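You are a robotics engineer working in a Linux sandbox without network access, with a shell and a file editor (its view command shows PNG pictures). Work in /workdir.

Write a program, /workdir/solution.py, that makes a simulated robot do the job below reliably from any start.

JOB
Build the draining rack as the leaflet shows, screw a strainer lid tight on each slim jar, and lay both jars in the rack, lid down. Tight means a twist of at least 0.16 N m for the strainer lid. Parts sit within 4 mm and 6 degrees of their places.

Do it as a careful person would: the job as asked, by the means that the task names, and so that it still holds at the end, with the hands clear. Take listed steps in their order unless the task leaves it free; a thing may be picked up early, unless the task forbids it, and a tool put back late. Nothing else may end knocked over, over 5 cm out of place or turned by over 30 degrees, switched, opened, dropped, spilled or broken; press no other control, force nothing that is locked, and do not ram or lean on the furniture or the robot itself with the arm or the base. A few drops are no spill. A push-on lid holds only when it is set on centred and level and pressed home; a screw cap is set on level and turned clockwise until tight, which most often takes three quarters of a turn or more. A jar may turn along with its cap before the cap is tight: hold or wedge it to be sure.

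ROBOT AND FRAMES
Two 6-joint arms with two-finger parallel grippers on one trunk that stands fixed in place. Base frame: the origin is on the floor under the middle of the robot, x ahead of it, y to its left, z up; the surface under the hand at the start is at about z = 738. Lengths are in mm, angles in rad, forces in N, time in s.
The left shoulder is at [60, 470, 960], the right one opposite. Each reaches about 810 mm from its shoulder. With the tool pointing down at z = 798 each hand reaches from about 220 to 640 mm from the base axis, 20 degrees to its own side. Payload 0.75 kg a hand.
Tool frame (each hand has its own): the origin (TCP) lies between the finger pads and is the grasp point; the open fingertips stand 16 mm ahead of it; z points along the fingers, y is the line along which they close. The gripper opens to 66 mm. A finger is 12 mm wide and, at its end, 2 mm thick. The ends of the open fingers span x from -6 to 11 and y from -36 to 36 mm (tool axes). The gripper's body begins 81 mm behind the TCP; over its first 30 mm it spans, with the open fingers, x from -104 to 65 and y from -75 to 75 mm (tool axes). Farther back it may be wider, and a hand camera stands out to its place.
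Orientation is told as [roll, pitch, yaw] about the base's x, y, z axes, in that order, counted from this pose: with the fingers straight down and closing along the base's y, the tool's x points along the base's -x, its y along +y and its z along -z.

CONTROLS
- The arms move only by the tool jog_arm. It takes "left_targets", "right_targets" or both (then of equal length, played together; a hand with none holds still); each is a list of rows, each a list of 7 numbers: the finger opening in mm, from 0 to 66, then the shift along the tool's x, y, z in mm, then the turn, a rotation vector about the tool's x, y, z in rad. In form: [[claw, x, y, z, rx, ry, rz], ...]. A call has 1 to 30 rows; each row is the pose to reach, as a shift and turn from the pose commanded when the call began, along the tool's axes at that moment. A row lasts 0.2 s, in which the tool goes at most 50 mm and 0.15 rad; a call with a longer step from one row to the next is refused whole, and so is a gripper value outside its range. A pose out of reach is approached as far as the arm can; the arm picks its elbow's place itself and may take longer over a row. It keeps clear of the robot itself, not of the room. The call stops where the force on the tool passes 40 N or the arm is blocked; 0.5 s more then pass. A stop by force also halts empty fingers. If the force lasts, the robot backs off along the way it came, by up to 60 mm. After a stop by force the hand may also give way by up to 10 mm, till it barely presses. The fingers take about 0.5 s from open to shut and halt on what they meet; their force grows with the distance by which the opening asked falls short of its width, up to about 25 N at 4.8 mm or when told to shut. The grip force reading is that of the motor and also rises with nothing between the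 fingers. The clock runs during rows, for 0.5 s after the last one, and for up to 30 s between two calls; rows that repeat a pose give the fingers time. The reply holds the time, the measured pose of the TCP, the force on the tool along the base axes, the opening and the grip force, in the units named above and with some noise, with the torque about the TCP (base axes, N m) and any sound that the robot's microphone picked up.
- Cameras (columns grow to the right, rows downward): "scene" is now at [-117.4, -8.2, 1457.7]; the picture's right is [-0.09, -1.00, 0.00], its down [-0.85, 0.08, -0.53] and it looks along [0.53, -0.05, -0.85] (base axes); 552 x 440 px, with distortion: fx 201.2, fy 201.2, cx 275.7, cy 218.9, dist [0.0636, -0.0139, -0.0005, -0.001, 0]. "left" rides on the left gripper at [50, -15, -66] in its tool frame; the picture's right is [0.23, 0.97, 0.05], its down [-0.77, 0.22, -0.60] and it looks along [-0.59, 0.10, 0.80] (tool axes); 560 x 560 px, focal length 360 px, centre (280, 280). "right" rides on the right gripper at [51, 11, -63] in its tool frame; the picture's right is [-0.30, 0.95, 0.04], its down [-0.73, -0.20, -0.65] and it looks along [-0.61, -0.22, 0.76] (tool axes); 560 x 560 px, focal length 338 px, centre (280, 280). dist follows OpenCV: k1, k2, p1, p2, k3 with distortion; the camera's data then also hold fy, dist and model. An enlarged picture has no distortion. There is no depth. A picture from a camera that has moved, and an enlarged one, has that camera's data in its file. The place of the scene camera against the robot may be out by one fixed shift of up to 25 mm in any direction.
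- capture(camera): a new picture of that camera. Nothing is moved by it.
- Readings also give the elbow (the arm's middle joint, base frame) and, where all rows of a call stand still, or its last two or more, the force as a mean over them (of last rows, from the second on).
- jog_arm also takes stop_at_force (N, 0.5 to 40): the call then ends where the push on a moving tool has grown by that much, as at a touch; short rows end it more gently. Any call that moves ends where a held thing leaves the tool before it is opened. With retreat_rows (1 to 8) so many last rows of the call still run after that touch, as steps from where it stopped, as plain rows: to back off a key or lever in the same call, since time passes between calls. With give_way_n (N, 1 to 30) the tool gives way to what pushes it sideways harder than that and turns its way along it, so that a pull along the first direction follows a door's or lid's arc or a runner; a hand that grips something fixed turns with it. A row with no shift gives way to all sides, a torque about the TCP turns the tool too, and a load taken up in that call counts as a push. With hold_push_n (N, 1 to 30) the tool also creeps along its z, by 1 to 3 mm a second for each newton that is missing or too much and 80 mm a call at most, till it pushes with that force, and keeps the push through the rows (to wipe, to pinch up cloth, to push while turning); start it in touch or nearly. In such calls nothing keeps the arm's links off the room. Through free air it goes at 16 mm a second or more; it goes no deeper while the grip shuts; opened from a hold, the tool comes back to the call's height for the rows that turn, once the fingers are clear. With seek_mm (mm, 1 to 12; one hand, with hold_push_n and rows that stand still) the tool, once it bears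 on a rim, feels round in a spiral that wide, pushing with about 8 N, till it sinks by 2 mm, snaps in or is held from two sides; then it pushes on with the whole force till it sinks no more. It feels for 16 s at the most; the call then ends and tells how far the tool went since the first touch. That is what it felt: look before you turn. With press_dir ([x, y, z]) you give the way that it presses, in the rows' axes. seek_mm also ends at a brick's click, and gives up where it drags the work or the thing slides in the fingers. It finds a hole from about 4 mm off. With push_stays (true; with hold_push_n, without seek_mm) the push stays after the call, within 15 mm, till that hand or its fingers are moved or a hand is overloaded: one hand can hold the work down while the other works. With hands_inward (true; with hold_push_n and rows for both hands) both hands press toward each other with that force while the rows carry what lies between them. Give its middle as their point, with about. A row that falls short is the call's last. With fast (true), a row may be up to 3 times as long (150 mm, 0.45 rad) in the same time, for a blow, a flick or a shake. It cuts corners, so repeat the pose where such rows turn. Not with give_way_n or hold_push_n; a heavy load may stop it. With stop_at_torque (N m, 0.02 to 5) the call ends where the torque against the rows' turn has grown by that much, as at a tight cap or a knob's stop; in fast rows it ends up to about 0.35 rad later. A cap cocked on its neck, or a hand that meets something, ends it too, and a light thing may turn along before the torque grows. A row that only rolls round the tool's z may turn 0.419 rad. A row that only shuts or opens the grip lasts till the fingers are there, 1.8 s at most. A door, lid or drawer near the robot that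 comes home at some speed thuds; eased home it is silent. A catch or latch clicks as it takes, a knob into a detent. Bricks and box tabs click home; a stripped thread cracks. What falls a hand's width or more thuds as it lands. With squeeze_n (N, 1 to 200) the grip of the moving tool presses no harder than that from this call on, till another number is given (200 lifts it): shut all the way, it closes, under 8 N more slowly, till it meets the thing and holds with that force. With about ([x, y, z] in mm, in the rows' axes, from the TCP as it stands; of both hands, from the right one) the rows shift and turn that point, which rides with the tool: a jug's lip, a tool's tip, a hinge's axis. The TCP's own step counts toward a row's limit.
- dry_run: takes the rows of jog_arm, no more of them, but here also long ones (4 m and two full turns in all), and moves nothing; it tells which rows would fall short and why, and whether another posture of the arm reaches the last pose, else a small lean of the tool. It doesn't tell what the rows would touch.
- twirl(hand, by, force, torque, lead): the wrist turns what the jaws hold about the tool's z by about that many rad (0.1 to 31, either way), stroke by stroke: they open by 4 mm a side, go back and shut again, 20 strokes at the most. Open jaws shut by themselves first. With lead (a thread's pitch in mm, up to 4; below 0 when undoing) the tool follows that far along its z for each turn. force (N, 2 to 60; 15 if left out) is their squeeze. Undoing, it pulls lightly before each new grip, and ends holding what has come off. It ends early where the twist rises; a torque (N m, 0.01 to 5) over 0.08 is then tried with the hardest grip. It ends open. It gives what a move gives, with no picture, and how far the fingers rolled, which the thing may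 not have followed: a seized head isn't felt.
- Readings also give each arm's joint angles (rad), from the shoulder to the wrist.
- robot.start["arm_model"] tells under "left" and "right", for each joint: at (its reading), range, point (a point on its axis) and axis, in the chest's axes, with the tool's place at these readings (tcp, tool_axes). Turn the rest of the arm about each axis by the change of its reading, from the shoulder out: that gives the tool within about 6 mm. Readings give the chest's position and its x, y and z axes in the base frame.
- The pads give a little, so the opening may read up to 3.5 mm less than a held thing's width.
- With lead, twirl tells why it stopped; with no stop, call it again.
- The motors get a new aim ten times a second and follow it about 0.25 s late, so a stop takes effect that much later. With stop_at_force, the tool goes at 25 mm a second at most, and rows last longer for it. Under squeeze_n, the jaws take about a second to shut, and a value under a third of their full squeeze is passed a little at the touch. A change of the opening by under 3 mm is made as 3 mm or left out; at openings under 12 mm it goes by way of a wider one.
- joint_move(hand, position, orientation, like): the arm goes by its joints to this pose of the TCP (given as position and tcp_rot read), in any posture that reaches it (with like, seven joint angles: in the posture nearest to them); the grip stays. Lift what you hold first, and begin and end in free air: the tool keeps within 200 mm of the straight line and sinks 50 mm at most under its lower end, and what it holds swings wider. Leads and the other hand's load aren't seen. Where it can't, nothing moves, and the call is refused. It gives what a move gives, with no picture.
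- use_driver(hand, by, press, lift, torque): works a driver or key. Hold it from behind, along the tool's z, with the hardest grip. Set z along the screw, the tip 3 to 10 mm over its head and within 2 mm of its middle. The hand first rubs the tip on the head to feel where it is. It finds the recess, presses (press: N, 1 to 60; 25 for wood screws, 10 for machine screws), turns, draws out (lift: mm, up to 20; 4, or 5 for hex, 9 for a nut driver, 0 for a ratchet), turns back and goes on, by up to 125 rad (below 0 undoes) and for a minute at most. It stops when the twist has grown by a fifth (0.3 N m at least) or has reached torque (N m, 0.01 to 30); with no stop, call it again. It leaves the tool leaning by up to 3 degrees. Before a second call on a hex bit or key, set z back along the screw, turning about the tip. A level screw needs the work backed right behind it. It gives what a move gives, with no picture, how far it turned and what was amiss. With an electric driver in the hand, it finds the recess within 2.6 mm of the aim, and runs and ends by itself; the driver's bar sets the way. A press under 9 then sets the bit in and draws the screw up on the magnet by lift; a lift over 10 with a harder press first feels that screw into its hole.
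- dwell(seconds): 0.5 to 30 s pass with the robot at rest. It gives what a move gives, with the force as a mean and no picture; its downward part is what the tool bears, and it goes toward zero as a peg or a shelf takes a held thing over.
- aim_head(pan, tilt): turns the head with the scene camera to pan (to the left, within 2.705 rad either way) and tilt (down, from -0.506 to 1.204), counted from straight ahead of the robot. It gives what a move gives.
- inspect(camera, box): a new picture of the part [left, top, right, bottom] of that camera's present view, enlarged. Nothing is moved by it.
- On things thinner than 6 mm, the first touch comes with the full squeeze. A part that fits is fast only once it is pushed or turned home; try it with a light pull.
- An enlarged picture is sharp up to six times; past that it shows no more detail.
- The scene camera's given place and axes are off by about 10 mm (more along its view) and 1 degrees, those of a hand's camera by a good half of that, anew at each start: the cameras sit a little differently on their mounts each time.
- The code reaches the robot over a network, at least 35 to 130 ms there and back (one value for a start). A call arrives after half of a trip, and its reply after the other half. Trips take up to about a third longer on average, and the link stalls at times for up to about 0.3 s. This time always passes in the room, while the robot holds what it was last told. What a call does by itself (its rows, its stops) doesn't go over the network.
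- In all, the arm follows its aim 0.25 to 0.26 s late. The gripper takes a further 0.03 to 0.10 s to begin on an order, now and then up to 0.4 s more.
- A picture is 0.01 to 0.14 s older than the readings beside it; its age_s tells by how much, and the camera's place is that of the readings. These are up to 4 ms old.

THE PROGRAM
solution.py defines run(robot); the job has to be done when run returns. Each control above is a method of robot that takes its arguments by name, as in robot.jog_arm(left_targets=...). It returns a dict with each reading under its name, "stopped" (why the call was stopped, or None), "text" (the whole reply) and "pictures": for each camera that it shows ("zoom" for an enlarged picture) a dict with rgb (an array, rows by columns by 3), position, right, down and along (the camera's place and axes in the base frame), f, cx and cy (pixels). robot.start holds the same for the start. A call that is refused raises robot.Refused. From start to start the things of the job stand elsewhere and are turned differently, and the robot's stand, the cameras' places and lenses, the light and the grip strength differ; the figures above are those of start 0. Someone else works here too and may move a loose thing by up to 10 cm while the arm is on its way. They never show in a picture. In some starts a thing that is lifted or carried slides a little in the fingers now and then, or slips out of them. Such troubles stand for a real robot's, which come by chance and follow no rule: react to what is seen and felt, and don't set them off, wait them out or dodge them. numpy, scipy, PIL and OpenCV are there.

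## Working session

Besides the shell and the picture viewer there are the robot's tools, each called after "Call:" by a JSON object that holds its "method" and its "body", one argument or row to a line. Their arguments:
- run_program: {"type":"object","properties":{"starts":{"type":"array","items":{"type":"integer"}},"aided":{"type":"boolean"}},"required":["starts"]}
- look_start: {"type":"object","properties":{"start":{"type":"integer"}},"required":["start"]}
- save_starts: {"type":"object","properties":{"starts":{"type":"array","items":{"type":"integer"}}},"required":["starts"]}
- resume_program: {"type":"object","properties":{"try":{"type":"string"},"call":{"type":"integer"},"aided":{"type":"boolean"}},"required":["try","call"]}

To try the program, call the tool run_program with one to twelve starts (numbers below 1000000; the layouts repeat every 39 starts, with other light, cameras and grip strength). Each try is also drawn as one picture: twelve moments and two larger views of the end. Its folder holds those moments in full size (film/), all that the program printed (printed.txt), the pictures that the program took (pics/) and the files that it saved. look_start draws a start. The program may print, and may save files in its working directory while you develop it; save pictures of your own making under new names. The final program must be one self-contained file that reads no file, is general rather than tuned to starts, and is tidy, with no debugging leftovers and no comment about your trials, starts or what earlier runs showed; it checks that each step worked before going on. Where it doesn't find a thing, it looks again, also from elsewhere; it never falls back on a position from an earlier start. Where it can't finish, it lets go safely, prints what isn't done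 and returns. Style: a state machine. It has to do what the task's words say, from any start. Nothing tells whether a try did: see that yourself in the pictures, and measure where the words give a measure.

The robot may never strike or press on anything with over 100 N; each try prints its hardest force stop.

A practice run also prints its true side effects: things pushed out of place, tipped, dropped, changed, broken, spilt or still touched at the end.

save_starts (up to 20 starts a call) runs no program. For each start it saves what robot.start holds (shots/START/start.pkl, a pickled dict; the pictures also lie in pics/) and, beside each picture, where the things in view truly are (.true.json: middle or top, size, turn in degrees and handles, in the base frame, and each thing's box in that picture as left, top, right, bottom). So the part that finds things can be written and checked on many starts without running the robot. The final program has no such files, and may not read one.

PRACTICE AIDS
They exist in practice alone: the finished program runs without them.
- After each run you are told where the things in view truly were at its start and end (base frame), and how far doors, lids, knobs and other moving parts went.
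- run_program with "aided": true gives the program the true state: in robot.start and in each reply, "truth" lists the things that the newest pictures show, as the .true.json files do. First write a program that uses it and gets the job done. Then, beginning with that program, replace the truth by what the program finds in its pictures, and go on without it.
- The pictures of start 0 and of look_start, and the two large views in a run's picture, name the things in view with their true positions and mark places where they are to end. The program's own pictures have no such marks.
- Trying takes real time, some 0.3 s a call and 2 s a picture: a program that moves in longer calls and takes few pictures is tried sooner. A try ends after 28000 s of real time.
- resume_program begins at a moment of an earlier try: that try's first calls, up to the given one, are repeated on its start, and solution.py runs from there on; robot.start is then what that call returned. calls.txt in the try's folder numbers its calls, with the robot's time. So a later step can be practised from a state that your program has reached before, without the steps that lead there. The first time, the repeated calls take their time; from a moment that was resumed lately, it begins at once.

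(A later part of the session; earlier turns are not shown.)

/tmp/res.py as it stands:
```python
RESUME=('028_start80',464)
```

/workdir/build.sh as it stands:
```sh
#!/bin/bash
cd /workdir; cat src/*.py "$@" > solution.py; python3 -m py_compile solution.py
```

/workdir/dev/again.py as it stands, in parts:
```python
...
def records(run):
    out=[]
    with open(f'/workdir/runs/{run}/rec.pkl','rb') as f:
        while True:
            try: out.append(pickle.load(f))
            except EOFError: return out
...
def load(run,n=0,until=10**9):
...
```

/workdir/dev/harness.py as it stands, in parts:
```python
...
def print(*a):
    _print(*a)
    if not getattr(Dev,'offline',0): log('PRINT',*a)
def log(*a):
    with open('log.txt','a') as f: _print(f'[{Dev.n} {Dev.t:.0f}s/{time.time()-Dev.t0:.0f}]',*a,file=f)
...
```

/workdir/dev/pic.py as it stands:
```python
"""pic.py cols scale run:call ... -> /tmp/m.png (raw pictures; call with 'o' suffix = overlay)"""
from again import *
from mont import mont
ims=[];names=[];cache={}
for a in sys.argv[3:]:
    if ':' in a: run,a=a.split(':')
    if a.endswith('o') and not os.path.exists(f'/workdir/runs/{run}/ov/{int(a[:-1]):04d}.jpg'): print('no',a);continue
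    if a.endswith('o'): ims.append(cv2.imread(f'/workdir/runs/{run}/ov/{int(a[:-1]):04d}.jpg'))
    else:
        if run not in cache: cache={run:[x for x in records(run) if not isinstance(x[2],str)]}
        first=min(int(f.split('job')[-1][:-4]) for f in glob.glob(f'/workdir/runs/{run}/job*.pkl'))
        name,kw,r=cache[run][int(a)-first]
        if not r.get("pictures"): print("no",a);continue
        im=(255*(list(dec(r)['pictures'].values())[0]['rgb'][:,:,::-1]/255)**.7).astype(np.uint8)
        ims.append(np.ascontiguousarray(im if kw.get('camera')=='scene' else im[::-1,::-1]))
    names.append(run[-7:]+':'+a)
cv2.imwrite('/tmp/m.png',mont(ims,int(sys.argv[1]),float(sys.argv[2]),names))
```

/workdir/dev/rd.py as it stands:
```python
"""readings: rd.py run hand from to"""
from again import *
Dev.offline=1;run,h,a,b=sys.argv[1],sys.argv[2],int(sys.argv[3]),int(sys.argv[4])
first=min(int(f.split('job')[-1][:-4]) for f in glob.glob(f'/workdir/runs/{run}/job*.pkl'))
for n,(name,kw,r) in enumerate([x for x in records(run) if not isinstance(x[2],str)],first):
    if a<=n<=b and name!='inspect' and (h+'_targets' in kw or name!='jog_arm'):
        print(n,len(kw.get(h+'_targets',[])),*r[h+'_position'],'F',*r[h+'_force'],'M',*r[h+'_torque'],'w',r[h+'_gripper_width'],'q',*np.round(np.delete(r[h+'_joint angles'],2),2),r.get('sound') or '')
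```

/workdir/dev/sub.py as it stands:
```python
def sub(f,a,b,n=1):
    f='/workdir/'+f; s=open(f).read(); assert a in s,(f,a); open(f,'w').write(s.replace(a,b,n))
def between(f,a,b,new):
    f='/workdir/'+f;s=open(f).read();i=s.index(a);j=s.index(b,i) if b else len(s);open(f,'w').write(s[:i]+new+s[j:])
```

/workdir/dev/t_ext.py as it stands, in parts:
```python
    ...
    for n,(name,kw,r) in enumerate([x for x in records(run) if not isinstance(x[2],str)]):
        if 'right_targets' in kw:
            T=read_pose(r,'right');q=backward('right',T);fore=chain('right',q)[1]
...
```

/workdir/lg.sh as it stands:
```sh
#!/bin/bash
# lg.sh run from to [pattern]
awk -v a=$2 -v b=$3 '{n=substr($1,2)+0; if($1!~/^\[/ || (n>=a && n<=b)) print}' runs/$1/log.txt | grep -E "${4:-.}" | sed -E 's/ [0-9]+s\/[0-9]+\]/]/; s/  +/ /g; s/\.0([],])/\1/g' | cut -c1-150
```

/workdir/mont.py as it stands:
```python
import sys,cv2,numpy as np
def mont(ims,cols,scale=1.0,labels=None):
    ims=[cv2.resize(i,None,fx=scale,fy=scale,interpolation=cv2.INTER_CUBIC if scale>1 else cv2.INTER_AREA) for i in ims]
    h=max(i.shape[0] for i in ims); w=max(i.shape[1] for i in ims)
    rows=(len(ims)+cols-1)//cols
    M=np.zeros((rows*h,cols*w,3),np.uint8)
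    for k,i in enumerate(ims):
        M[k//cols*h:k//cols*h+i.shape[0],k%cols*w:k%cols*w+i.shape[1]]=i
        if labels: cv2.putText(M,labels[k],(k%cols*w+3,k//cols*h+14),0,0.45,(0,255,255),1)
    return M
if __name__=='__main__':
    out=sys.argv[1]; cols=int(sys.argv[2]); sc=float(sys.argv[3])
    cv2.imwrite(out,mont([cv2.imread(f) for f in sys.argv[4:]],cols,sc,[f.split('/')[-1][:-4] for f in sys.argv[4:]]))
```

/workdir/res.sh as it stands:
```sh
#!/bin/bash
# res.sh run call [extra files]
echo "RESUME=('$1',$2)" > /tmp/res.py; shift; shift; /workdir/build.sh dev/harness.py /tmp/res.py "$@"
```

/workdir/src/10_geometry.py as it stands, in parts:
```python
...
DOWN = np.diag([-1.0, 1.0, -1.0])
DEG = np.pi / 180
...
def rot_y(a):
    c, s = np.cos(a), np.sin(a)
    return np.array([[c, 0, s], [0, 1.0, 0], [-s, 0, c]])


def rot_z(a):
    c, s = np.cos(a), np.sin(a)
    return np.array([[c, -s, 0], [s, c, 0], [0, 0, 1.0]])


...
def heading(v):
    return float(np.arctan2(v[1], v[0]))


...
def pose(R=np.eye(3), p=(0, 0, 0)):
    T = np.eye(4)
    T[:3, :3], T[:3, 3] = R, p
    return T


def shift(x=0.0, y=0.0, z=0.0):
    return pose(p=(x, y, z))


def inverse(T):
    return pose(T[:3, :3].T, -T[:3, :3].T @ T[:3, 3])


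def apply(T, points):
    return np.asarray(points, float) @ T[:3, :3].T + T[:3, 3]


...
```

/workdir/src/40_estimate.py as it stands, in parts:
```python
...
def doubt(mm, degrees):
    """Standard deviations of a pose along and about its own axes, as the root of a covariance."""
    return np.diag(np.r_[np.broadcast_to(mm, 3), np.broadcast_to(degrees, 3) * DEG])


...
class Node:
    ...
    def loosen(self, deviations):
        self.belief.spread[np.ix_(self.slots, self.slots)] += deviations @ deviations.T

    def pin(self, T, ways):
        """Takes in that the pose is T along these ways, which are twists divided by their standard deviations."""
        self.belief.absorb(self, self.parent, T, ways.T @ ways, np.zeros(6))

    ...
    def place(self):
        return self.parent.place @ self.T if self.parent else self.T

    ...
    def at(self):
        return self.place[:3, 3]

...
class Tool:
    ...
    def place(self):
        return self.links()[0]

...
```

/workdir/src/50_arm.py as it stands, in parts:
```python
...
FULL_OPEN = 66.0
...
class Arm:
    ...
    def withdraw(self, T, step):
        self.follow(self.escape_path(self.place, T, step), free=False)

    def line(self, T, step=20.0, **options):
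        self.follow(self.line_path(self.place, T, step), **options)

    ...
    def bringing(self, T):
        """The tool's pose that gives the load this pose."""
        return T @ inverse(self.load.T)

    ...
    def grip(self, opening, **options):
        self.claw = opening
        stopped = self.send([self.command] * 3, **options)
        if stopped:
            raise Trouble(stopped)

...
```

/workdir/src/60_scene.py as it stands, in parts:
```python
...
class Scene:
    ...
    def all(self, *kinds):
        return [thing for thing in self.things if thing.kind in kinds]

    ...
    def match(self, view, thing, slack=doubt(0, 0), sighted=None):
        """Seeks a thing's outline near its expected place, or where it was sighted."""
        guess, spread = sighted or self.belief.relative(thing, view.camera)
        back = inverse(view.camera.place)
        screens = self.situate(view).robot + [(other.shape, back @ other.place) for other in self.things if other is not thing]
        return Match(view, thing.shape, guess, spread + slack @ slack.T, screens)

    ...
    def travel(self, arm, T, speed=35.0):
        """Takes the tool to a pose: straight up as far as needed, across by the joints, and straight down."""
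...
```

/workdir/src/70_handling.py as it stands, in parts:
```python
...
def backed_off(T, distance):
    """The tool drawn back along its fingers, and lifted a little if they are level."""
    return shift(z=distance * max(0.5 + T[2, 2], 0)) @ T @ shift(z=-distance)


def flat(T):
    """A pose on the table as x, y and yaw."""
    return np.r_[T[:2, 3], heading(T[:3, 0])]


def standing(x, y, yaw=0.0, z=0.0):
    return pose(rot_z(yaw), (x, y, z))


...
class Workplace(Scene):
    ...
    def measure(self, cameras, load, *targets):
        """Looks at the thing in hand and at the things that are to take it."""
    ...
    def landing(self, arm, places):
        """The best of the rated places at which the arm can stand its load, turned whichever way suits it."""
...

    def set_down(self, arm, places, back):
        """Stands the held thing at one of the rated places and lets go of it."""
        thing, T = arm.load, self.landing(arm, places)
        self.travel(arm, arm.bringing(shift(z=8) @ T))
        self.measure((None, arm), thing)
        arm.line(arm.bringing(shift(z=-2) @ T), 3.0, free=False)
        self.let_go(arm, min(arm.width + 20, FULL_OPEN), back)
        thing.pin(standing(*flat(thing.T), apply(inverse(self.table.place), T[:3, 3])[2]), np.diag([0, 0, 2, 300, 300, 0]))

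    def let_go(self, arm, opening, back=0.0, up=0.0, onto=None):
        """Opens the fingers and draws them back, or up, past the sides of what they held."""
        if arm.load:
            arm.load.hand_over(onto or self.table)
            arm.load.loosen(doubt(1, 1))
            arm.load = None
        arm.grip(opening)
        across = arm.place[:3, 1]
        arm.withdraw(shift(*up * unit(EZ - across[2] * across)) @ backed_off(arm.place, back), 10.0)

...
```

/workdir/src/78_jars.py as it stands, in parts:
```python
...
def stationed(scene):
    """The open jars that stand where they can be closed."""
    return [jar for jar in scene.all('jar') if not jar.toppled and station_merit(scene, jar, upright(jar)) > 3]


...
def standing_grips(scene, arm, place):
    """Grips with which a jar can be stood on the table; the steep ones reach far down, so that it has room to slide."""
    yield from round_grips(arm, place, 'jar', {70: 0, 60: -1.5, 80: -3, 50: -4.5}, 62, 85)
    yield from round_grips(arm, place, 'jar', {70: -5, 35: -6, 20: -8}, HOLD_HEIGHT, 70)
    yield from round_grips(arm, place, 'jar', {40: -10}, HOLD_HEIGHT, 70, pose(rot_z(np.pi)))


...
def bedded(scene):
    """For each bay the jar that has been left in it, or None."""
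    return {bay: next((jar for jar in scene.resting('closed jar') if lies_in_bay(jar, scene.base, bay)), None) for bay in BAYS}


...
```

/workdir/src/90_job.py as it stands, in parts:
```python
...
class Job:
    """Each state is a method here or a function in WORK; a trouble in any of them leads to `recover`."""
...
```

```bash
cd /workdir && cat > /tmp/e.py <<'E'
from sub import sub, between
f='src/70_handling.py'
between(f,'    def set_down(','    def let_go(','''    def set_down(self, arm, places, back):
        """Lowers the held thing at one of the rated places until the table holds the arm up, and lets go of it."""
        thing, T = arm.load, self.landing(arm, places)
        self.travel(arm, arm.bringing(shift(z=30) @ T))
        self.measure((None, arm), thing)
        for depth in range(6, 31, 6):
            arm.line(arm.bringing(shift(z=-depth) @ T), 4.0, free=False)
            early = thing.at[2] - T[2, 3]
            if early + depth > 4:
                break
        arm.line(shift(z=-1) @ arm.place, free=False)
        self.let_go(arm, min(arm.width + 20, FULL_OPEN), back)
        thing.loosen(doubt((0, 0, early), 0))
        thing.pin(standing(*flat(thing.T), apply(inverse(self.table.place), T[:3, 3])[2]), np.diag([0, 0, 2, 300, 300, 0]))

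''')
sub('src/78_jars.py',"50: -4.5}, 62, 85)","50: -4.5}, 58, 85)")
E
./py /tmp/e.py; sed -n '/def set_down/,/def disengage/p' src/70_handling.py | head -22;  ./res.sh 028_start80 464 <(echo "STOP='take_lid'")
```

```text
    def set_down(self, arm, places, back):
        """Lowers the held thing at one of the rated places until the table holds the arm up, and lets go of it."""
        thing, T = arm.load, self.landing(arm, places)
        self.travel(arm, arm.bringing(shift(z=30) @ T))
        self.measure((None, arm), thing)
        for depth in range(6, 31, 6):
            arm.line(arm.bringing(shift(z=-depth) @ T), 4.0, free=False)
            early = thing.at[2] - T[2, 3]
            if early + depth > 4:
                break
        arm.line(shift(z=-1) @ arm.place, free=False)
        self.let_go(arm, min(arm.width + 20, FULL_OPEN), back)
        thing.loosen(doubt((0, 0, early), 0))
        thing.pin(standing(*flat(thing.T), apply(inverse(self.table.place), T[:3, 3])[2]), np.diag([0, 0, 2, 300, 300, 0]))

    def let_go(self, arm, opening, back=0.0, up=0.0, onto=None):
        """Opens the fingers and draws them back, or up, past the sides of what they held."""
        if arm.load:
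            arm.load.hand_over(onto or self.table)
            arm.load.loosen(doubt(1, 1))
            arm.load = None
        arm.grip(opening)
```

Call:
{"method": "resume_program", "body": {
  "try": "028_start80",
  "call": 464,
  "aided": true
}}

```text
start 80: the program ran to its end; ended at 708 s after 41 calls; force stops 0; side effects: dr jar0 is still touched; picture: runs/031_start80/film.png
truly, at the start (base frame, mm): rack base middle [437.0, -12.0, 754.0], turned 85.0 degrees; rack rail middle [453.0, 250.0, 771.0], turned -1.0 degrees; rack rail middle [508.0, 249.0, 771.0], turned -1.0 degrees; rack rail middle [563.0, 248.0, 771.0], turned 179.0 degrees; rack side middle [526.0, -356.0, 804.0], turned 95.0 degrees; slim jar middle [572.0, -197.0, 806.0], turned -105.0 degrees; rack side middle [523.0, -402.0, 804.0], turned -86.0 degrees; slim jar middle [554.0, -288.0, 806.0], turned -18.0 degrees; strainer lid middle [473.0, -232.0, 760.0], turned 76.0 degrees; strainer lid middle [478.0, -314.0, 760.0], turned -3.0 degrees; jar board middle [521.0, -303.0, 755.0], turned -91.0 degrees; rail board middle [507.0, 249.0, 758.0], turned -91.0 degrees
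truly, at the end (base frame, mm): rack base middle [300.0, -46.0, 754.0], turned 91.0 degrees; rack rail middle [334.0, -46.0, 791.0], turned 1.0 degrees; rack rail middle [281.0, -47.0, 808.0], turned 1.0 degrees; rack rail middle [246.0, -47.0, 843.0], turned -179.0 degrees; rack side middle [294.0, -135.0, 802.0], turned 91.0 degrees; slim jar middle [456.0, -75.0, 798.0], turned -105.0 degrees; rack side middle [292.0, 44.0, 802.0], turned 91.0 degrees; slim jar middle [348.0, -229.0, 798.0], turned -22.0 degrees; strainer lid middle [348.0, -229.0, 848.0], turned 150.0 degrees; strainer lid middle [478.0, -314.0, 760.0], turned -3.0 degrees; jar board middle [521.0, -304.0, 755.0], turned -91.0 degrees; rail board middle [508.0, 249.0, 758.0], turned -91.0 degrees; rack leaflet middle [800.0, 5.0, 877.0], turned -84.0 degrees
```

```bash
cd /workdir && ./lg.sh 031_start80 464 520 'STATE|PRINT|SLID|SHIFT|REFUT|UNSURE|LOST|truth jar \[|carried|DROP|GRIP' | grep -v closed | cut -c1-220 | head -60; ./py dev/rd.py 031_start80 right 470 492; ./res.sh 028_start80 500 <(echo "STOP='take_lid'")
```

```text
[464] STATE take_jar
[465] GRIP right jar [ 566. -202. 62.] [ 0. 0. 58.] z [ 0.3 0.1 -0.9] w 56 m -0.1
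[478] carried jar [572, -197, 806] -> [572, -198, 817] -105.0 0
[479] STATE stand_jar
[481] carried jar [572, -198, 817] -> [454, -78, 841] -105.0 1
[486] STATE check
[489] STATE hold_jar
[490] GRIP left jar [452. -79. 54.] [ 0. 2. 77.] z [ 0. -1. -0.] w 56 m 0.0
[505] STATE take_lid
[505] truth jar [457, -75, 798] -105.0 0 est-true [-6.51 -4.09 -0.66] 0.2
472 13 571.5 -194.3 813.4 F -6.3 -3.0 1.9 M -0.1 0.09 0.01 w 65.9 q 0.5 0.72 1.36 -0.02 0.66 0.09 
475 3 571.4 -194.6 812.7 F -4.1 -1.7 0.8 M 0.07 0.01 0.03 w 65.9 q 0.5 0.72 1.36 -0.02 0.66 0.1 
476 3 571.3 -194.5 812.7 F -5.1 -3.5 2.6 M 0.09 0.01 0.0 w 55.1 q 0.5 0.72 1.36 -0.02 0.66 0.1 
477 4 570.9 -194.5 823.6 F 1.2 1.4 -5.7 M 0.12 -0.13 -0.02 w 55.1 q 0.5 0.7 1.36 -0.02 0.68 0.11 
480 14 450.1 -71.2 847.1 F 6.3 6.4 -3.3 M -0.09 0.11 -0.07 w 55.1 q 0.84 0.61 1.43 -0.18 0.74 0.54 
483 17 452.6 -68.2 804.0 F -2.3 -2.1 7.1 M -0.04 0.27 0.01 w 55.1 q 0.84 0.7 1.45 -0.21 0.64 0.57 
484 3 452.6 -68.2 804.1 F -5.0 -5.5 4.6 M 0.16 0.02 0.07 w 55.1 q 0.84 0.7 1.45 -0.21 0.64 0.57 
485 3 452.4 -69.0 801.9 F -2.3 -2.9 1.0 M 0.03 -0.03 0.01 w 65.9 q 0.84 0.7 1.45 -0.21 0.64 0.57 
486 12 429.7 -78.9 867.4 F 2.9 2.8 -2.1 M 0.09 -0.11 0.04 w 65.9 q 0.86 0.52 1.52 -0.19 0.75 0.56 
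490 17 442.5 -178.0 936.3 F 4.8 2.7 -1.8 M 0.04 -0.18 -0.07 w 65.9 q 0.55 0.29 1.66 0.32 0.92 -0.91 
```

Call:
{"method": "resume_program", "body": {
  "try": "028_start80",
  "call": 500,
  "aided": true
}}

```text
start 80: the program ran to its end; ended at 765 s after 36 calls; force stops 0; side effects: dr jar0 is still touched; picture: runs/032_start80/film.png
truly, at the start (base frame, mm): rack base middle [437.0, -12.0, 754.0], turned 85.0 degrees; rack rail middle [453.0, 250.0, 771.0], turned -1.0 degrees; rack rail middle [508.0, 249.0, 771.0], turned -1.0 degrees; rack rail middle [563.0, 248.0, 771.0], turned 179.0 degrees; rack side middle [526.0, -356.0, 804.0], turned 95.0 degrees; slim jar middle [572.0, -197.0, 806.0], turned -105.0 degrees; rack side middle [523.0, -402.0, 804.0], turned -86.0 degrees; slim jar middle [554.0, -288.0, 806.0], turned -18.0 degrees; strainer lid middle [473.0, -232.0, 760.0], turned 76.0 degrees; strainer lid middle [478.0, -314.0, 760.0], turned -3.0 degrees; jar board middle [521.0, -303.0, 755.0], turned -91.0 degrees; rail board middle [507.0, 249.0, 758.0], turned -91.0 degrees
truly, at the end (base frame, mm): rack base middle [300.0, -46.0, 754.0], turned 91.0 degrees; rack rail middle [334.0, -46.0, 791.0], turned 1.0 degrees; rack rail middle [281.0, -47.0, 808.0], turned 1.0 degrees; rack rail middle [246.0, -47.0, 843.0], turned -179.0 degrees; rack side middle [294.0, -135.0, 802.0], turned 91.0 degrees; slim jar middle [477.0, -62.0, 798.0], turned -97.0 degrees; rack side middle [292.0, 44.0, 802.0], turned 91.0 degrees; slim jar middle [348.0, -229.0, 798.0], turned -22.0 degrees; strainer lid middle [348.0, -229.0, 848.0], turned 150.0 degrees; strainer lid middle [478.0, -314.0, 760.0], turned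 -3.0 degrees; jar board middle [521.0, -303.0, 755.0], turned -91.0 degrees; rail board middle [508.0, 249.0, 758.0], turned -91.0 degrees; rack leaflet middle [800.0, 5.0, 877.0], turned -84.0 degrees
take_jar: the jar is not where it was
```

```bash
cd /workdir && ./lg.sh 032_start80 464 560 'STATE|PRINT|SLID|SHIFT|REFUT|UNSURE|LOST|truth jar \[|carried|DROP|GRIP|FOUND|MOVED' | grep -v closed | cut -c1-220 | head -60; ./py dev/rd.py 032_start80 right 500 530
```

```text
[500] STATE take_jar
[500] GRIP right jar [518. -41. 28.] [ 0. 0. 32.] z [ 0.3 0.3 -0.9] w 56 m -20.0
[502] MOVED jar [479, -63, 798] -> [481, -44, 803] -106.0 19
[503] SHIFTED jar [ 3.1 14.6 5.7 5.5 0.9 0. ]
[503] REFUTED jar [('r', 230, 0.45), ('s', 101, 0.15)]
[503] LOST jar [472.97 -63.93 769.23]
[503] PRINT take_jar: the jar is not where it was
[503] STATE recover
[507] STATE check
[508] MOVED jar [481, -44, 803] -> [478, -62, 798] -97.0 0
[510] STATE search
[522] REFUTED jar [('r', 249, 0.22), ('s', 118, 0.12)]
[522] FOUND jar [473. -66. 52.] tilt 0 ev 731 sh 0.81
[522] STATE hold_jar
[523] GRIP left jar [473. -66. 53.] [ 0. 2. 77.] z [-0. -1. -0.] w 56 m 0.0
[536] STATE take_lid
[536] truth jar [478, -62, 798] -97.0 0 est-true [-6.44 -4.63 -1.36] -0.0
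500 0 474.3 -106.2 956.2 F -8.6 -7.8 -3.1 M 0.07 -0.16 -0.01 w 65.9 q 0.73 0.9 0.49 -0.02 1.83 -0.35 
501 14 485.6 -49.4 877.2 F 0.6 4.1 16.2 M 0.25 0.54 0.11 w 65.9 q 0.76 0.61 1.38 0.12 0.61 -0.08 
504 0 485.6 -49.4 877.1 F 0.7 3.3 15.8 M 0.23 0.55 0.09 w 65.9 q 0.76 0.61 1.38 0.12 0.61 -0.08 
505 3 485.6 -49.4 877.1 F 1.3 3.9 16.7 M 0.22 0.55 0.06 w 65.9 q 0.76 0.61 1.38 0.12 0.61 -0.08 
506 11 467.5 -71.0 927.5 F 5.1 5.4 -1.7 M 0.1 -0.08 -0.03 w 65.9 q 0.75 0.46 1.46 0.11 0.68 -0.07 
507 0 467.5 -71.0 927.5 F 5.7 4.4 -1.9 M 0.17 -0.11 -0.04 w 65.9 q 0.75 0.46 1.46 0.11 0.68 -0.07 
511 19 300.5 -452.1 1014.6 F 4.2 -0.3 0.8 M 0.03 -0.19 -0.07 w 65.9 q 0.05 -0.41 2.13 0.03 1.38 -0.46 
515 20 422.2 -19.2 963.9 F -0.7 -0.1 0.7 M -0.09 0.14 -0.01 w 65.9 q 0.91 0.88 0.5 -0.05 1.69 1.12 
517 21 521.7 -130.8 975.3 F 5.1 3.8 -0.3 M 0.06 -0.12 0.0 w 65.9 q 0.58 0.71 0.78 0.15 1.48 -0.89 
519 15 459.1 -70.9 963.5 F 1.5 1.1 0.4 M -0.07 0.08 -0.01 w 65.9 q 0.78 0.74 0.76 0.01 1.55 0.2 
523 15 464.2 -165.3 933.8 F 6.7 4.3 -0.5 M -0.11 0.08 0.05 w 65.9 q 0.55 0.37 1.54 0.31 0.96 -0.9 
```

View /workdir/runs/032_start80/film.png

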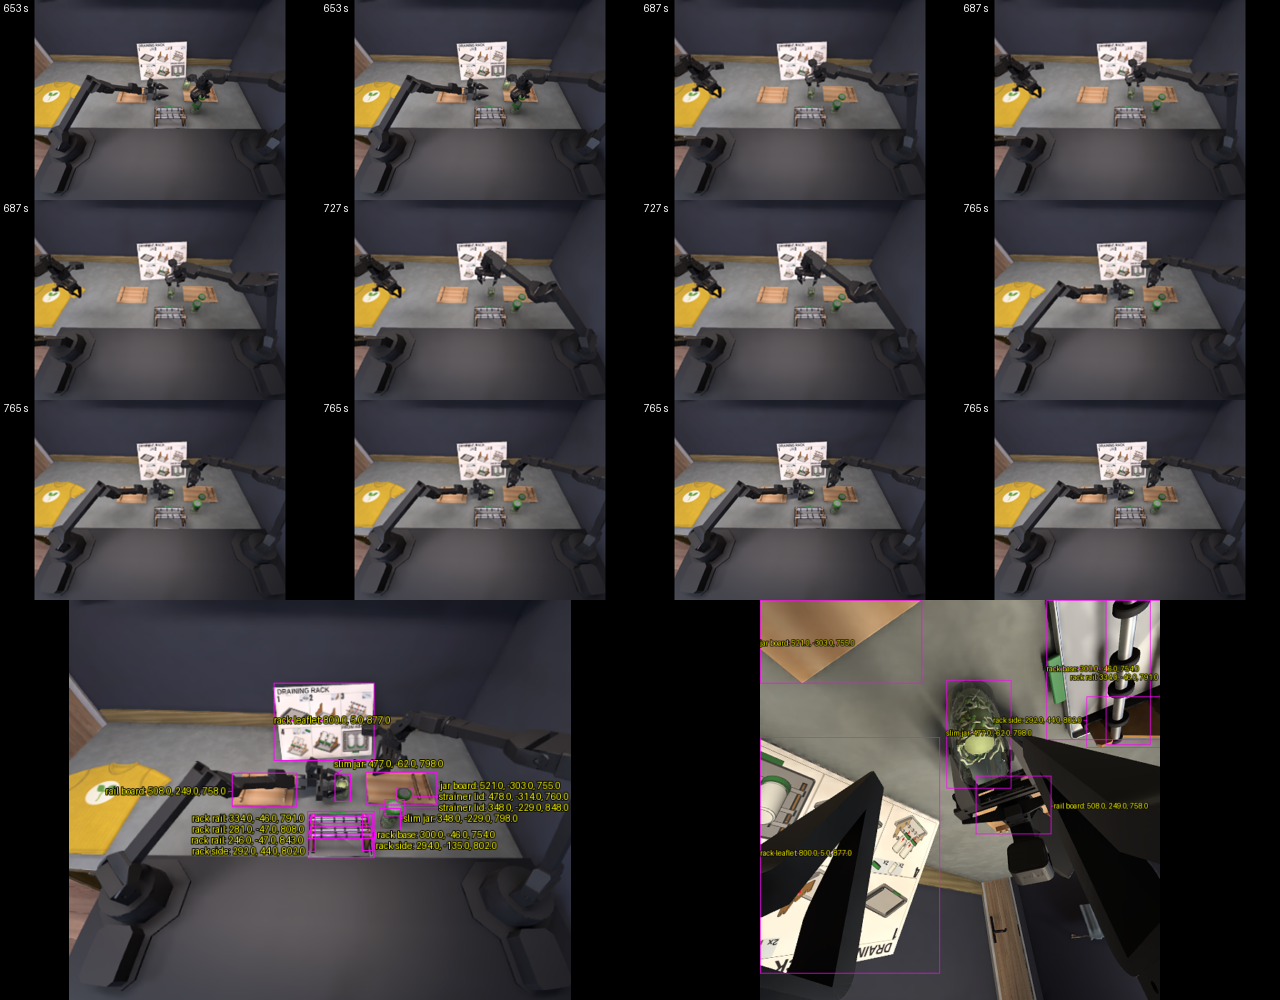

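```bash
cd /workdir && cat > dev/topple.py <<'E'
# ======== dev: topples a jar on purpose
TOPPLE={'hold_jar':[35],'take_closed_jar':[]}
_tstep=Job.step
def tstep(job,state):
    if TOPPLE.get(state):
        sc=job.scene;a=sc.right;th=TOPPLE[state].pop(0)*DEG
        jar=stationed(sc)[0] if state=='hold_jar' else [j for j in sc.all('closed jar') if j not in bedded(sc).values()][0]
        T=lambda d: pose(rot_z(th if abs(th)<1.6 else th-np.pi)@rot_y(-.4)@DOWN,jar.at+rot_z(th)@(d,0,105))
        sc.travel(a,T(-60));a.grip(0);a.line(T(35),12,free=False);a.withdraw(shift(z=80)@a.place,20);a.grip(66)
        log('DROPPED toppled');return 'check'
    return _tstep(job,state)
Job.step=tstep
E
./res.sh 031_start80 489 dev/topple.py <(echo "STOP='take_lid'")
```

```text
(no output)
```

Call:
{"method": "resume_program", "body": {
  "try": "031_start80",
  "call": 489,
  "aided": true
}}

```text
start 80: the program ran to its end; ended at 854 s after 106 calls; force stops 0; side effects: dr jar0 is still touched; picture: runs/033_start80/film.png
truly, at the start (base frame, mm): rack base middle [437.0, -12.0, 754.0], turned 85.0 degrees; rack rail middle [453.0, 250.0, 771.0], turned -1.0 degrees; rack rail middle [508.0, 249.0, 771.0], turned -1.0 degrees; rack rail middle [563.0, 248.0, 771.0], turned 179.0 degrees; rack side middle [526.0, -356.0, 804.0], turned 95.0 degrees; slim jar middle [572.0, -197.0, 806.0], turned -105.0 degrees; rack side middle [523.0, -402.0, 804.0], turned -86.0 degrees; slim jar middle [554.0, -288.0, 806.0], turned -18.0 degrees; strainer lid middle [473.0, -232.0, 760.0], turned 76.0 degrees; strainer lid middle [478.0, -314.0, 760.0], turned -3.0 degrees; jar board middle [521.0, -303.0, 755.0], turned -91.0 degrees; rail board middle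 [507.0, 249.0, 758.0], turned -91.0 degrees
truly, at the end (base frame, mm): rack base middle [300.0, -46.0, 754.0], turned 91.0 degrees; rack rail middle [334.0, -46.0, 791.0], turned 1.0 degrees; rack rail middle [281.0, -47.0, 808.0], turned 1.0 degrees; rack rail middle [246.0, -47.0, 843.0], turned -179.0 degrees; rack side middle [294.0, -135.0, 802.0], turned 91.0 degrees; slim jar middle [457.0, -74.0, 798.0], turned -105.0 degrees; rack side middle [292.0, 44.0, 802.0], turned 91.0 degrees; slim jar middle [348.0, -229.0, 798.0], turned -22.0 degrees; strainer lid middle [348.0, -229.0, 848.0], turned 150.0 degrees; strainer lid middle [478.0, -314.0, 760.0], turned -3.0 degrees; jar board middle [521.0, -304.0, 755.0], turned -91.0 degrees; rail board middle [508.0, 249.0, 758.0], turned -91.0 degrees; rack leaflet middle [800.0, 5.0, 877.0], turned -84.0 degrees
hold_jar: the jar is not where it was
```

```bash
cd /workdir && ./lg.sh 033_start80 464 760 'STATE|PRINT|SLID|SHIFT|REFUT|UNSURE|LOST|truth jar \[|carried|DROP|GRIP|FOUND|MOVED' | grep -v closed | cut -c1-220 | head -70
```

```text
[494] DROPPED toppled
[494] STATE check
[495] MOVED jar [457, -75, 798] -> [508, -38, 798] -105.0 0
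[498] REFUTED jar [('s', 154, 0.09)]
[498] LOST jar [451.71 -78.89 743.54]
[498] STATE search
[510] REFUTED jar [('r', 323, 0.08), ('s', 154, 0.08)]
[510] FOUND jar [502. -43. 53.] tilt 0 ev 748 sh 0.82
[510] STATE take_jar
[510] GRIP right jar [503. -43. 53.] [ 0. 0. 58.] z [ 0.2 0.3 -0.9] w 56 m -0.1
[523] carried jar [508, -38, 798] -> [507, -39, 809] -105.0 0
[524] STATE stand_jar
[526] carried jar [507, -39, 809] -> [456, -75, 828] -105.0 0
[531] STATE check
[532] MOVED jar [456, -75, 828] -> [458, -75, 798] -105.0 0
[534] STATE hold_jar
[535] GRIP left jar [452. -79. 54.] [ 0. 2. 77.] z [ 0. -1. -0.] w 56 m 0.0
[538] REFUTED jar [('r', 318, 0.13), ('l', 256, 0.21)]
[538] LOST jar [452.33 -79.25 743.49]
[538] PRINT hold_jar: the jar is not where it was
[538] STATE recover
[542] STATE check
[543] MOVED jar [458, -75, 798] -> [517, -76, 798] -105.0 0
[545] STATE search
[558] REFUTED jar [('r', 329, 0.07), ('s', 156, 0.16)]
[558] FOUND jar [512. -80. 52.] tilt 0 ev 811 sh 0.85
[558] STATE take_jar
[558] GRIP right jar [511. -81. 53.] [ 0. 0. 58.] z [ 0.3 0.2 -0.9] w 56 m -0.1
[570] carried jar [517, -76, 798] -> [518, -76, 810] -105.0 0
[571] STATE stand_jar
[573] carried jar [518, -76, 810] -> [453, -73, 827] -105.0 1
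[578] STATE check
[579] MOVED jar [453, -73, 827] -> [457, -74, 798] -105.0 0
[581] STATE hold_jar
[582] GRIP left jar [452. -77. 54.] [-0. 2. 77.] z [ 0. -1. -0.] w 56 m 0.0
[595] STATE take_lid
[595] truth jar [457, -74, 798] -105.0 0 est-true [-5.16 -4.14 -1.64] -0.0
```

```bash
cd /workdir && cat > dev/topple.py <<'E'
# ======== dev: topples a jar on purpose
TOPPLE={'stand_jar':[(440,-110,42)],'put_jar_aside':[]}
_tstep=Job.step
def tstep(job,state):
    if TOPPLE.get(state):
        sc=job.scene;a=sc.carrier;x,y,th=TOPPLE[state].pop(0);th*=DEG
        R=rot_z(th)@rot_y(33*DEG)@rot_z(-th)@rot_z(th-heading(a.place[:3,2]-a.place[:3,0]))@a.load.place[:3,:3]
        a.withdraw(shift(z=50)@a.place,20)
        a.withdraw(a.bringing(pose(R,(x,y,sc.table.at[2]+60))),20);a.withdraw(shift(z=-43)@a.place,8);a.grip(66);a.withdraw(backed_off(a.place,80),20)
        log('DROPPED toppled');return 'recover'
    return _tstep(job,state)
Job.step=tstep
E
./res.sh 033_start80 571 dev/topple.py <(echo "STOP='take_lid'")
```

```text
(no output)
```

Call:
{"method": "resume_program", "body": {
  "try": "033_start80",
  "call": 571,
  "aided": true
}}

```text
start 80: the program ran to its end; ended at 1105 s after 123 calls; force stops 1, the hardest at 45 N; side effects: dr jar0 is still touched; picture: runs/034_start80/film.png
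truly, at the start (base frame, mm): rack base middle [437.0, -12.0, 754.0], turned 85.0 degrees; rack rail middle [453.0, 250.0, 771.0], turned -1.0 degrees; rack rail middle [508.0, 249.0, 771.0], turned -1.0 degrees; rack rail middle [563.0, 248.0, 771.0], turned 179.0 degrees; rack side middle [526.0, -356.0, 804.0], turned 95.0 degrees; slim jar middle [572.0, -197.0, 806.0], turned -105.0 degrees; rack side middle [523.0, -402.0, 804.0], turned -86.0 degrees; slim jar middle [554.0, -288.0, 806.0], turned -18.0 degrees; strainer lid middle [473.0, -232.0, 760.0], turned 76.0 degrees; strainer lid middle [478.0, -314.0, 760.0], turned -3.0 degrees; jar board middle [521.0, -303.0, 755.0], turned -91.0 degrees; rail board middle [507.0, 249.0, 758.0], turned -91.0 degrees
truly, at the end (base frame, mm): rack base middle [300.0, -46.0, 754.0], turned 91.0 degrees; rack rail middle [334.0, -46.0, 791.0], turned 1.0 degrees; rack rail middle [281.0, -47.0, 808.0], turned 1.0 degrees; rack rail middle [246.0, -47.0, 843.0], turned -179.0 degrees; rack side middle [294.0, -135.0, 802.0], turned 91.0 degrees; slim jar middle [462.0, -57.0, 798.0], turned 61.0 degrees; rack side middle [292.0, 44.0, 802.0], turned 91.0 degrees; slim jar middle [348.0, -229.0, 798.0], turned -22.0 degrees; strainer lid middle [348.0, -229.0, 848.0], turned 150.0 degrees; strainer lid middle [478.0, -314.0, 760.0], turned -3.0 degrees; jar board middle [521.0, -304.0, 755.0], turned -91.0 degrees; rail board middle [508.0, 249.0, 758.0], turned -91.0 degrees; rack leaflet middle [800.0, 5.0, 877.0], turned -84.0 degrees
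pass_on: there is no free way for the left hand
pass_on: there is no free way for the left hand
hold_jar: stopped in row 19 (left hand): the force on the tool passed its limit at 45 N (the readings are from after the stop); the commanded pose is now the measured one
```

```bash
cd /workdir && ./lg.sh 034_start80 464 860 'STATE|PRINT|SLID|SHIFT|REFUT|UNSURE|LOST|truth jar \[|carried|DROP|GRIP|FOUND|MOVED' | grep -v closed | cut -c1-220 | head -70
```

```text
[576] DROPPED toppled
[576] STATE recover
[577] LOST jar [ 430.31 -119.59 838.76]
[580] STATE check
[581] MOVED jar [518, -76, 810] -> [499, -66, 772] -51.0 90
[583] STATE search
[595] REFUTED jar [('r', 324, 0.13), ('s', 159, 0.06)]
[595] FOUND jar [493. -70. 29.] tilt 91 ev 543 sh 0.74
[595] STATE take_jar
[595] GRIP right jar [493. -71. 29.] [ 0. 0. 32.] z [ 0.4 0.2 -0.9] w 56 m -20.1
[608] carried jar [499, -66, 772] -> [500, -65, 784] -51.0 90
[609] STATE pass_on
[612] carried jar [500, -65, 784] -> [314, 9, 1026] 144.0 110
[613] GRIP left jar [309. 7. 281.] [ 0. 0. 58.] z [ 0.9 -0.5 0. ] w 56 m -0.0
[613] PRINT pass_on: there is no free way for the left hand
[613] STATE recover
[616] STATE check
[619] STATE pass_on
[622] GRIP left jar [308. 6. 281.] [ 0. 0. 58.] z [ 0.9 -0.5 0. ] w 56 m -0.0
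[622] PRINT pass_on: there is no free way for the left hand
[622] STATE recover
[625] STATE check
[628] STATE pass_on
[632] carried jar [314, 9, 1026] -> [381, 10, 992] -132.0 97
[633] SLID jar [-7.1 -0.2 0.7 -0.3 4.5 0. ]
[633] GRIP left jar [376. 7. 247.] [ 0. 0. 58.] z [ 0.8 -0.6 -0.2] w 56 m -0.0
[649] carried jar [381, 10, 992] -> [382, 9, 992] -139.0 102
[650] STATE stand_jar
[653] carried jar [382, 9, 992] -> [456, -59, 833] 64.0 6
[654] SLID jar [-0.5 8.3 -0.3 5.2 0.2 0.2]
[658] STATE check
[659] MOVED jar [456, -59, 833] -> [456, -60, 798] 64.0 0
[661] STATE hold_jar
[664] GRIP left jar [451. -66. 54.] [-1. -2. 77.] z [ 0. -1. -0.] w 56 m 0.0
[668] SHIFTED jar [-4.6 -2.6 -0.1 -0.1 -0. 0.1]
[669] PRINT hold_jar: stopped in row 19 (left hand): the force on the tool passed its limit at 45 N (the readings are from after the stop); the comman
[669] STATE recover
[674] STATE check
[675] MOVED jar [456, -60, 798] -> [462, -57, 798] 61.0 0
[677] STATE hold_jar
[678] GRIP left jar [455. -62. 54.] [-1. -2. 77.] z [-0. -1. -0.] w 56 m 0.0
[694] SLID jar [ 3.7 -1.8 -0.5 -0.7 -2.6 0.1]
[694] STATE take_lid
[694] truth jar [462, -57, 798] 61.0 0 est-true [-6.21 -4.59 -1.44] -167.4
```

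```bash
cd /workdir && ./py dev/rd.py 034_start80 left 650 692; ./py dev/rd.py 033_start80 left 581 594;  ./py dev/pic.py 3 0.7 034_start80:667 668 668o 654o 650o 633o
```

```text
651 30 424.3 -3.9 1053.0 F -7.8 8.5 -6.2 M -0.11 -0.11 0.01 w 54.8 q 0.92 0.7 0.58 -0.0 1.49 -0.3 
652 18 454.1 -59.2 834.4 F -5.6 7.6 -0.7 M 0.08 0.12 -0.02 w 54.8 q 0.9 1.07 0.61 0.11 1.11 -0.34 
655 15 454.1 -59.8 800.1 F -6.1 8.4 4.3 M -0.04 0.06 0.01 w 54.8 q 0.92 1.23 0.38 0.06 1.23 -0.31 
656 3 454.2 -60.3 799.6 F 3.5 -3.4 8.6 M 0.16 0.35 -0.09 w 54.8 q 0.92 1.23 0.39 0.06 1.22 -0.31 
657 3 454.8 -60.0 802.1 F -6.9 8.0 0.2 M -0.14 -0.07 -0.01 w 65.9 q 0.92 1.22 0.4 0.05 1.23 -0.31 
658 12 456.0 -61.3 814.2 F -5.9 6.2 1.0 M -0.11 -0.04 0.0 w 65.9 q 0.92 1.24 0.32 0.05 1.28 -0.31 
665 30 455.6 -60.9 799.1 F 4.6 -5.3 0.3 M 0.13 0.05 0.01 w 65.9 q 0.92 1.24 0.38 0.05 1.23 -0.31 
666 16 412.0 89.2 764.3 F 6.7 -15.7 17.3 M -0.37 0.62 0.41 w 65.9 q 0.8 0.64 1.77 0.21 0.26 -0.53 
669 30 339.8 208.9 773.6 F -0.3 1.7 0.8 M -0.18 0.01 -0.03 w 65.9 q 0.99 0.7 1.67 -0.49 1.25 0.19 
670 0 339.8 209.0 773.6 F -0.7 1.1 0.4 M -0.16 0.04 0.01 w 65.9 q 0.99 0.7 1.67 -0.49 1.25 0.19 
671 0 339.8 209.0 773.6 F -0.1 0.9 1.0 M -0.15 0.02 -0.02 w 65.9 q 0.99 0.7 1.67 -0.49 1.25 0.19 
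672 3 339.8 209.0 773.6 F -0.2 1.4 0.4 M -0.13 0.03 -0.01 w 65.9 q 0.99 0.7 1.67 -0.49 1.25 0.19 
673 12 331.9 176.0 822.4 F -0.4 -0.4 -4.0 M -0.12 -0.05 -0.1 w 65.9 q 1.04 0.66 1.54 -0.45 1.43 0.16 
674 0 332.2 175.6 822.2 F 1.8 -2.7 -1.3 M 0.12 0.07 0.05 w 65.9 q 1.04 0.66 1.54 -0.45 1.43 0.16 
679 30 334.3 -7.0 929.5 F -0.3 1.2 2.2 M 0.03 0.07 -0.12 w 65.9 q 0.71 0.66 1.47 1.34 1.23 -1.72 
680 18 447.3 -6.3 848.3 F -5.5 3.3 2.7 M 0.14 -0.01 0.04 w 65.9 q 0.61 0.96 1.44 1.97 1.15 -2.44 
683 8 448.9 -20.7 834.1 F -5.0 4.1 2.5 M -0.12 -0.04 -0.18 w 65.9 q 0.63 1.02 1.37 1.99 1.12 -2.43 
684 3 450.4 -21.6 840.4 F 0.9 -0.7 -4.1 M -0.15 0.03 -0.02 w 65.9 q 0.64 1.01 1.37 1.99 1.12 -2.43 
687 10 448.9 -61.2 814.0 F -5.6 4.7 3.6 M -0.07 -0.02 -0.15 w 65.9 q 0.7 1.14 1.18 2.01 1.06 -2.39 
688 3 449.5 -61.4 817.2 F 5.2 -4.6 -6.6 M -0.19 0.03 -0.09 w 65.9 q 0.7 1.13 1.18 2.01 1.06 -2.39 
691 3 449.3 -62.3 816.5 F 5.2 -3.7 -6.2 M -0.16 0.0 -0.07 w 65.9 q 0.7 1.13 1.18 2.01 1.05 -2.39 
692 3 449.3 -62.5 816.6 F 4.9 -3.8 1.3 M 0.05 0.0 -0.06 w 54.3 q 0.7 1.13 1.18 2.01 1.05 -2.4 
583 30 444.6 -21.3 843.3 F -4.5 4.4 4.2 M -0.05 -0.07 -0.14 w 65.9 q 0.64 0.99 1.4 1.99 1.12 -2.43 
586 4 443.1 -38.9 836.7 F -5.0 3.9 3.8 M -0.06 -0.02 -0.16 w 65.9 q 0.67 1.03 1.33 2.0 1.09 -2.42 
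589 10 444.9 -77.4 815.8 F -5.5 5.0 3.0 M -0.07 -0.03 -0.14 w 65.9 q 0.73 1.16 1.13 2.02 1.02 -2.37 
592 3 444.8 -78.8 816.8 F -0.5 0.8 2.7 M 0.17 -0.03 0.06 w 65.9 q 0.73 1.16 1.13 2.03 1.02 -2.38 
593 3 444.4 -78.7 817.0 F -2.9 3.4 2.2 M -0.01 -0.03 -0.13 w 54.0 q 0.73 1.16 1.13 2.02 1.03 -2.38 
```

View /tmp/m.png

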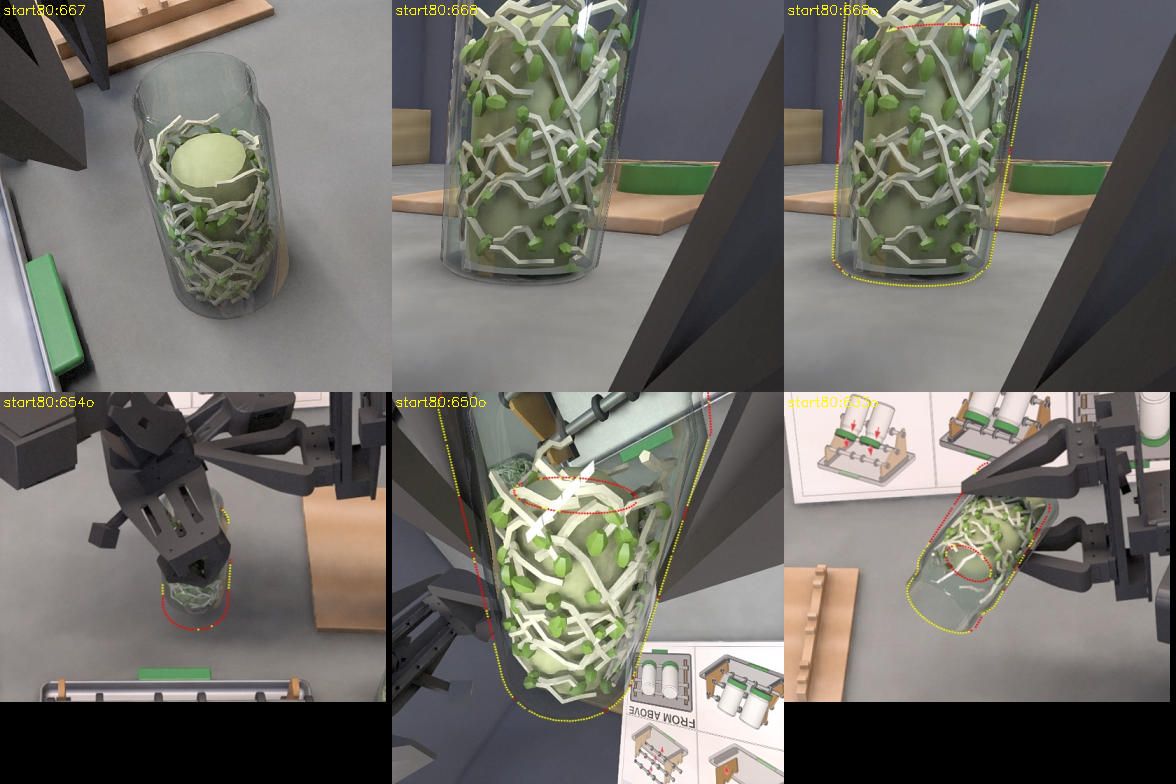

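```bash
cd /workdir && cat > /tmp/t.py <<'E'
from again import *
rec=[x for x in records('034_start80') if not isinstance(x[2],str)]
for n in (655,658,665,666):
    name,kw,r=rec[n-571]; print(n,name,np.round(kw['left_targets'][-1],2),'|',r['text'][:700].split('\nt:')[0][:600],'|',r['stopped'],[k for k in r if not k.startswith(('left','right'))])
print(rec[658-571][2]['text'][-900:])
E
./py /tmp/t.py
```

```text
655 jog_arm [ 0.   17.79 -2.41 36.76 -0.02  0.1   0.01] | t: 1041.5
left_position: [454.1, -59.8, 800.1]
left_tcp_rot: [0.039, -0.295, -1.225]
left_force: [-6.1, 8.4, 4.3]
left_mean force: [-2.5, 3.34, 3.08]
left_torque: [-0.04, 0.06, 0.01]
left_gripper_width: 54.8
left_grip_force: 23.0
left_joint angles: [0.916, 1.23, 0.0, 0.384, 0.056, 1.234, -0.314]
left_elbow: [244.0, 229.9, 1003.8]
right_position: [407.9, -60.0, 1023.2]
right_tcp_rot: [-1.39, -0.002, 3.103]
right_force: [0.4, 0.3, -1.9]
right_mean force: [0.44, 0.26, -2.12]
right_torque: [-0.13, -0.08, -0.07]
right_gripper_width: 64.0
right_grip_force: 0.0
right_joint angles: [0.56, 0.325, 0.0,  | None ['stopped', 'text', 't', 'chest position', 'chest axes', 'head pan, tilt', 'truth', 'pictures']
658 jog_arm [ 66.    -9.42   7.15 -96.58  -0.01  -0.04   0.  ] | t: 1045.2
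left_position: [456.0, -61.3, 814.2]
left_tcp_rot: [0.044, -0.306, -1.225]
left_force: [-5.9, 6.2, 1.0]
left_torque: [-0.11, -0.04, 0.0]
left_gripper_width: 65.9
left_grip_force: 0.1
left_joint angles: [0.916, 1.243, 0.0, 0.316, 0.052, 1.281, -0.311]
left_elbow: [245.1, 229.7, 1001.1]
left hand out of reach, approached as far as the arm can: row 1 (row 1: the arm would meet the other arm; short by 15.0 mm and 0.035 rad)
right_position: [407.9, -60.0, 1023.2]
right_tcp_rot: [-1.39, -0.002, 3.103]
right_force: [0.8, 0.6, -1.6]
right_torque: [-0.11, -0.03, -0.09]
right_gripper_width: 64 | None ['stopped', 'text', 't', 'chest position', 'chest axes', 'head pan, tilt', 'truth', 'pictures']
665 jog_arm [  66.    -28.16   -3.29 -167.49    0.43   -1.12    0.25] | t: 1065.1
left_position: [455.6, -60.9, 799.1]
left_tcp_rot: [0.042, -0.302, -1.223]
left_force: [4.6, -5.3, 0.3]
left_torque: [0.13, 0.05, 0.01]
left_gripper_width: 65.9
left_grip_force: 0.1
left_joint angles: [0.916, 1.237, 0.0, 0.375, 0.052, 1.229, -0.311]
left_elbow: [245.0, 230.0, 1002.0]
left hand out of reach, approached as far as the arm can: row 1 (row 1: joint 2 at its end (1 is at the shoulder); short by 18.0 mm and 0.0 rad)
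right_position: [440.8, -179.1, 958.8]
right_tcp_rot: [-0.015, -0.396, 1.295]
right_force: [0.3, 0.4, 3.2]
right_torque: [-0.06, 0.12, 0.02]
right_gripper_width | None ['stopped', 'text', 't', 'chest position', 'chest axes', 'head pan, tilt', 'truth', 'pictures']
666 jog_arm [ 66.   207.24  19.13  10.02  -0.07  -0.05  -0.01] | t: 1068.8
left_position: [412.0, 89.2, 764.3]
left_tcp_rot: [0.114, -0.466, -1.171]
left_force: [6.7, -15.7, 17.3]
left_mean force: [7.0, -16.25, 16.58]
left_torque: [-0.37, 0.62, 0.41]
left_gripper_width: 65.9
left_grip_force: 0.7
left_joint angles: [0.803, 0.641, 0.0, 1.772, 0.211, 0.26, -0.532]
left_elbow: [218.0, 307.0, 1165.2]
right_position: [440.7, -179.1, 958.7]
right_tcp_rot: [-0.015, -0.396, 1.295]
right_force: [0.1, 0.0, 1.6]
right_mean force: [0.49, 0.18, 2.32]
right_torque: [-0.11, 0.13, 0.06]
right_gripper_width: 64.0
right_grip_force: 0.0
right_joint angles: [0.548, 0.253, 0.0,  | None ['stopped', 'text', 't', 'chest position', 'chest axes', 'head pan, tilt', 'truth', 'pictures']
n: [456.0, -61.3, 814.2]
left_tcp_rot: [0.044, -0.306, -1.225]
left_force: [-5.9, 6.2, 1.0]
left_torque: [-0.11, -0.04, 0.0]
left_gripper_width: 65.9
left_grip_force: 0.1
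left_joint angles: [0.916, 1.243, 0.0, 0.316, 0.052, 1.281, -0.311]
left_elbow: [245.1, 229.7, 1001.1]
left hand out of reach, approached as far as the arm can: row 1 (row 1: the arm would meet the other arm; short by 15.0 mm and 0.035 rad)
right_position: [407.9, -60.0, 1023.2]
right_tcp_rot: [-1.39, -0.002, 3.103]
right_force: [0.8, 0.6, -1.6]
right_torque: [-0.11, -0.03, -0.09]
right_gripper_width: 64.0
right_grip_force: 0.1
right_joint angles: [0.56, 0.325, 0.0, 1.833, 1.761, 0.974, 2.553]
right_elbow: [189.0, -388.8, 1225.1]
left joints allow a turn about the tool's z of: [2.618, -3.316]
chest position: [0.1, -0.0, 960.0]
chest axes: [[1.0, 0.0, 0.0], [0.0, 1.0, 0.0], [0.0, 0.0, 1.0]]
head pan, tilt: [0.002, 0.901]
```

```bash
cd /workdir && cat > dev/t_text.py <<'E'
from again import *
import re
seen=Counter()
for d in sorted(sum((glob.glob('/workdir/runs/'+a+'/rec.pkl') for a in sys.argv[1:]),[])):
    run=d.split('/')[-2]
    for n,(name,kw,r) in enumerate(records(run)):
        if isinstance(r,str): print(run,n,name,'REFUSED',r[:100]);continue
        for l in r.get('text','').split('\n'):
            if 'reach' in l or 'short' in l: print(run,n,len(kw.get('left_targets',kw.get('right_targets',[]))),l[:10],l[52:190])
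            elif not re.match(r'(left_|right_|t:|chest|head)',l): seen[re.sub(r'[-\d.]+','#',l)[:70]]+=1
for k,v in seen.most_common(25): print(v,k)
E
./py dev/t_text.py '02[1348]*' '034*' | cut -c1-200 | head -70
```

```text
024_start39 668 8 left hand   can: row 4 (row 4: joint 2 at its end (1 is at the shoulder); short by 3.0 mm and 0.0 rad)
028_start78 723 30 left hand   can: row 1 (row 1: joint 5 at its end (1 is at the shoulder); short by 10.0 mm and 0.0 rad)
028_start80 483 3 right hand m can: row 1 (row 1: the arm can't take that pose from this posture; short by 0.0 mm and 0.087 rad)
034_start80 87 12 left hand   can: row 1 (row 1: the arm would meet the other arm; short by 15.0 mm and 0.035 rad)
034_start80 94 30 left hand   can: row 1 (row 1: joint 2 at its end (1 is at the shoulder); short by 18.0 mm and 0.0 rad)
15804 # times; it has an f, cx and cy of its own
8739 right joints allow a turn about the tool's z of: [#, #]
4242 left joints allow a turn about the tool's z of: [#, #]
52 hardest press of base, trunk or arm so far: # N
49 stops so far: #
39 taken
18 stops so far: #, the hardest at # N
13 heard: thud
7 stopped in row # (right hand): the held thing left the tool; the comma
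1 the right upper arm leant on something, up to # N
1 stopped in row # (right hand): the arm was blocked (upper arm on somet
1 stopped in row # (right hand): the force on the tool passed its limit 
1 stopped in row # (left hand): the force on the tool passed its limit a
```

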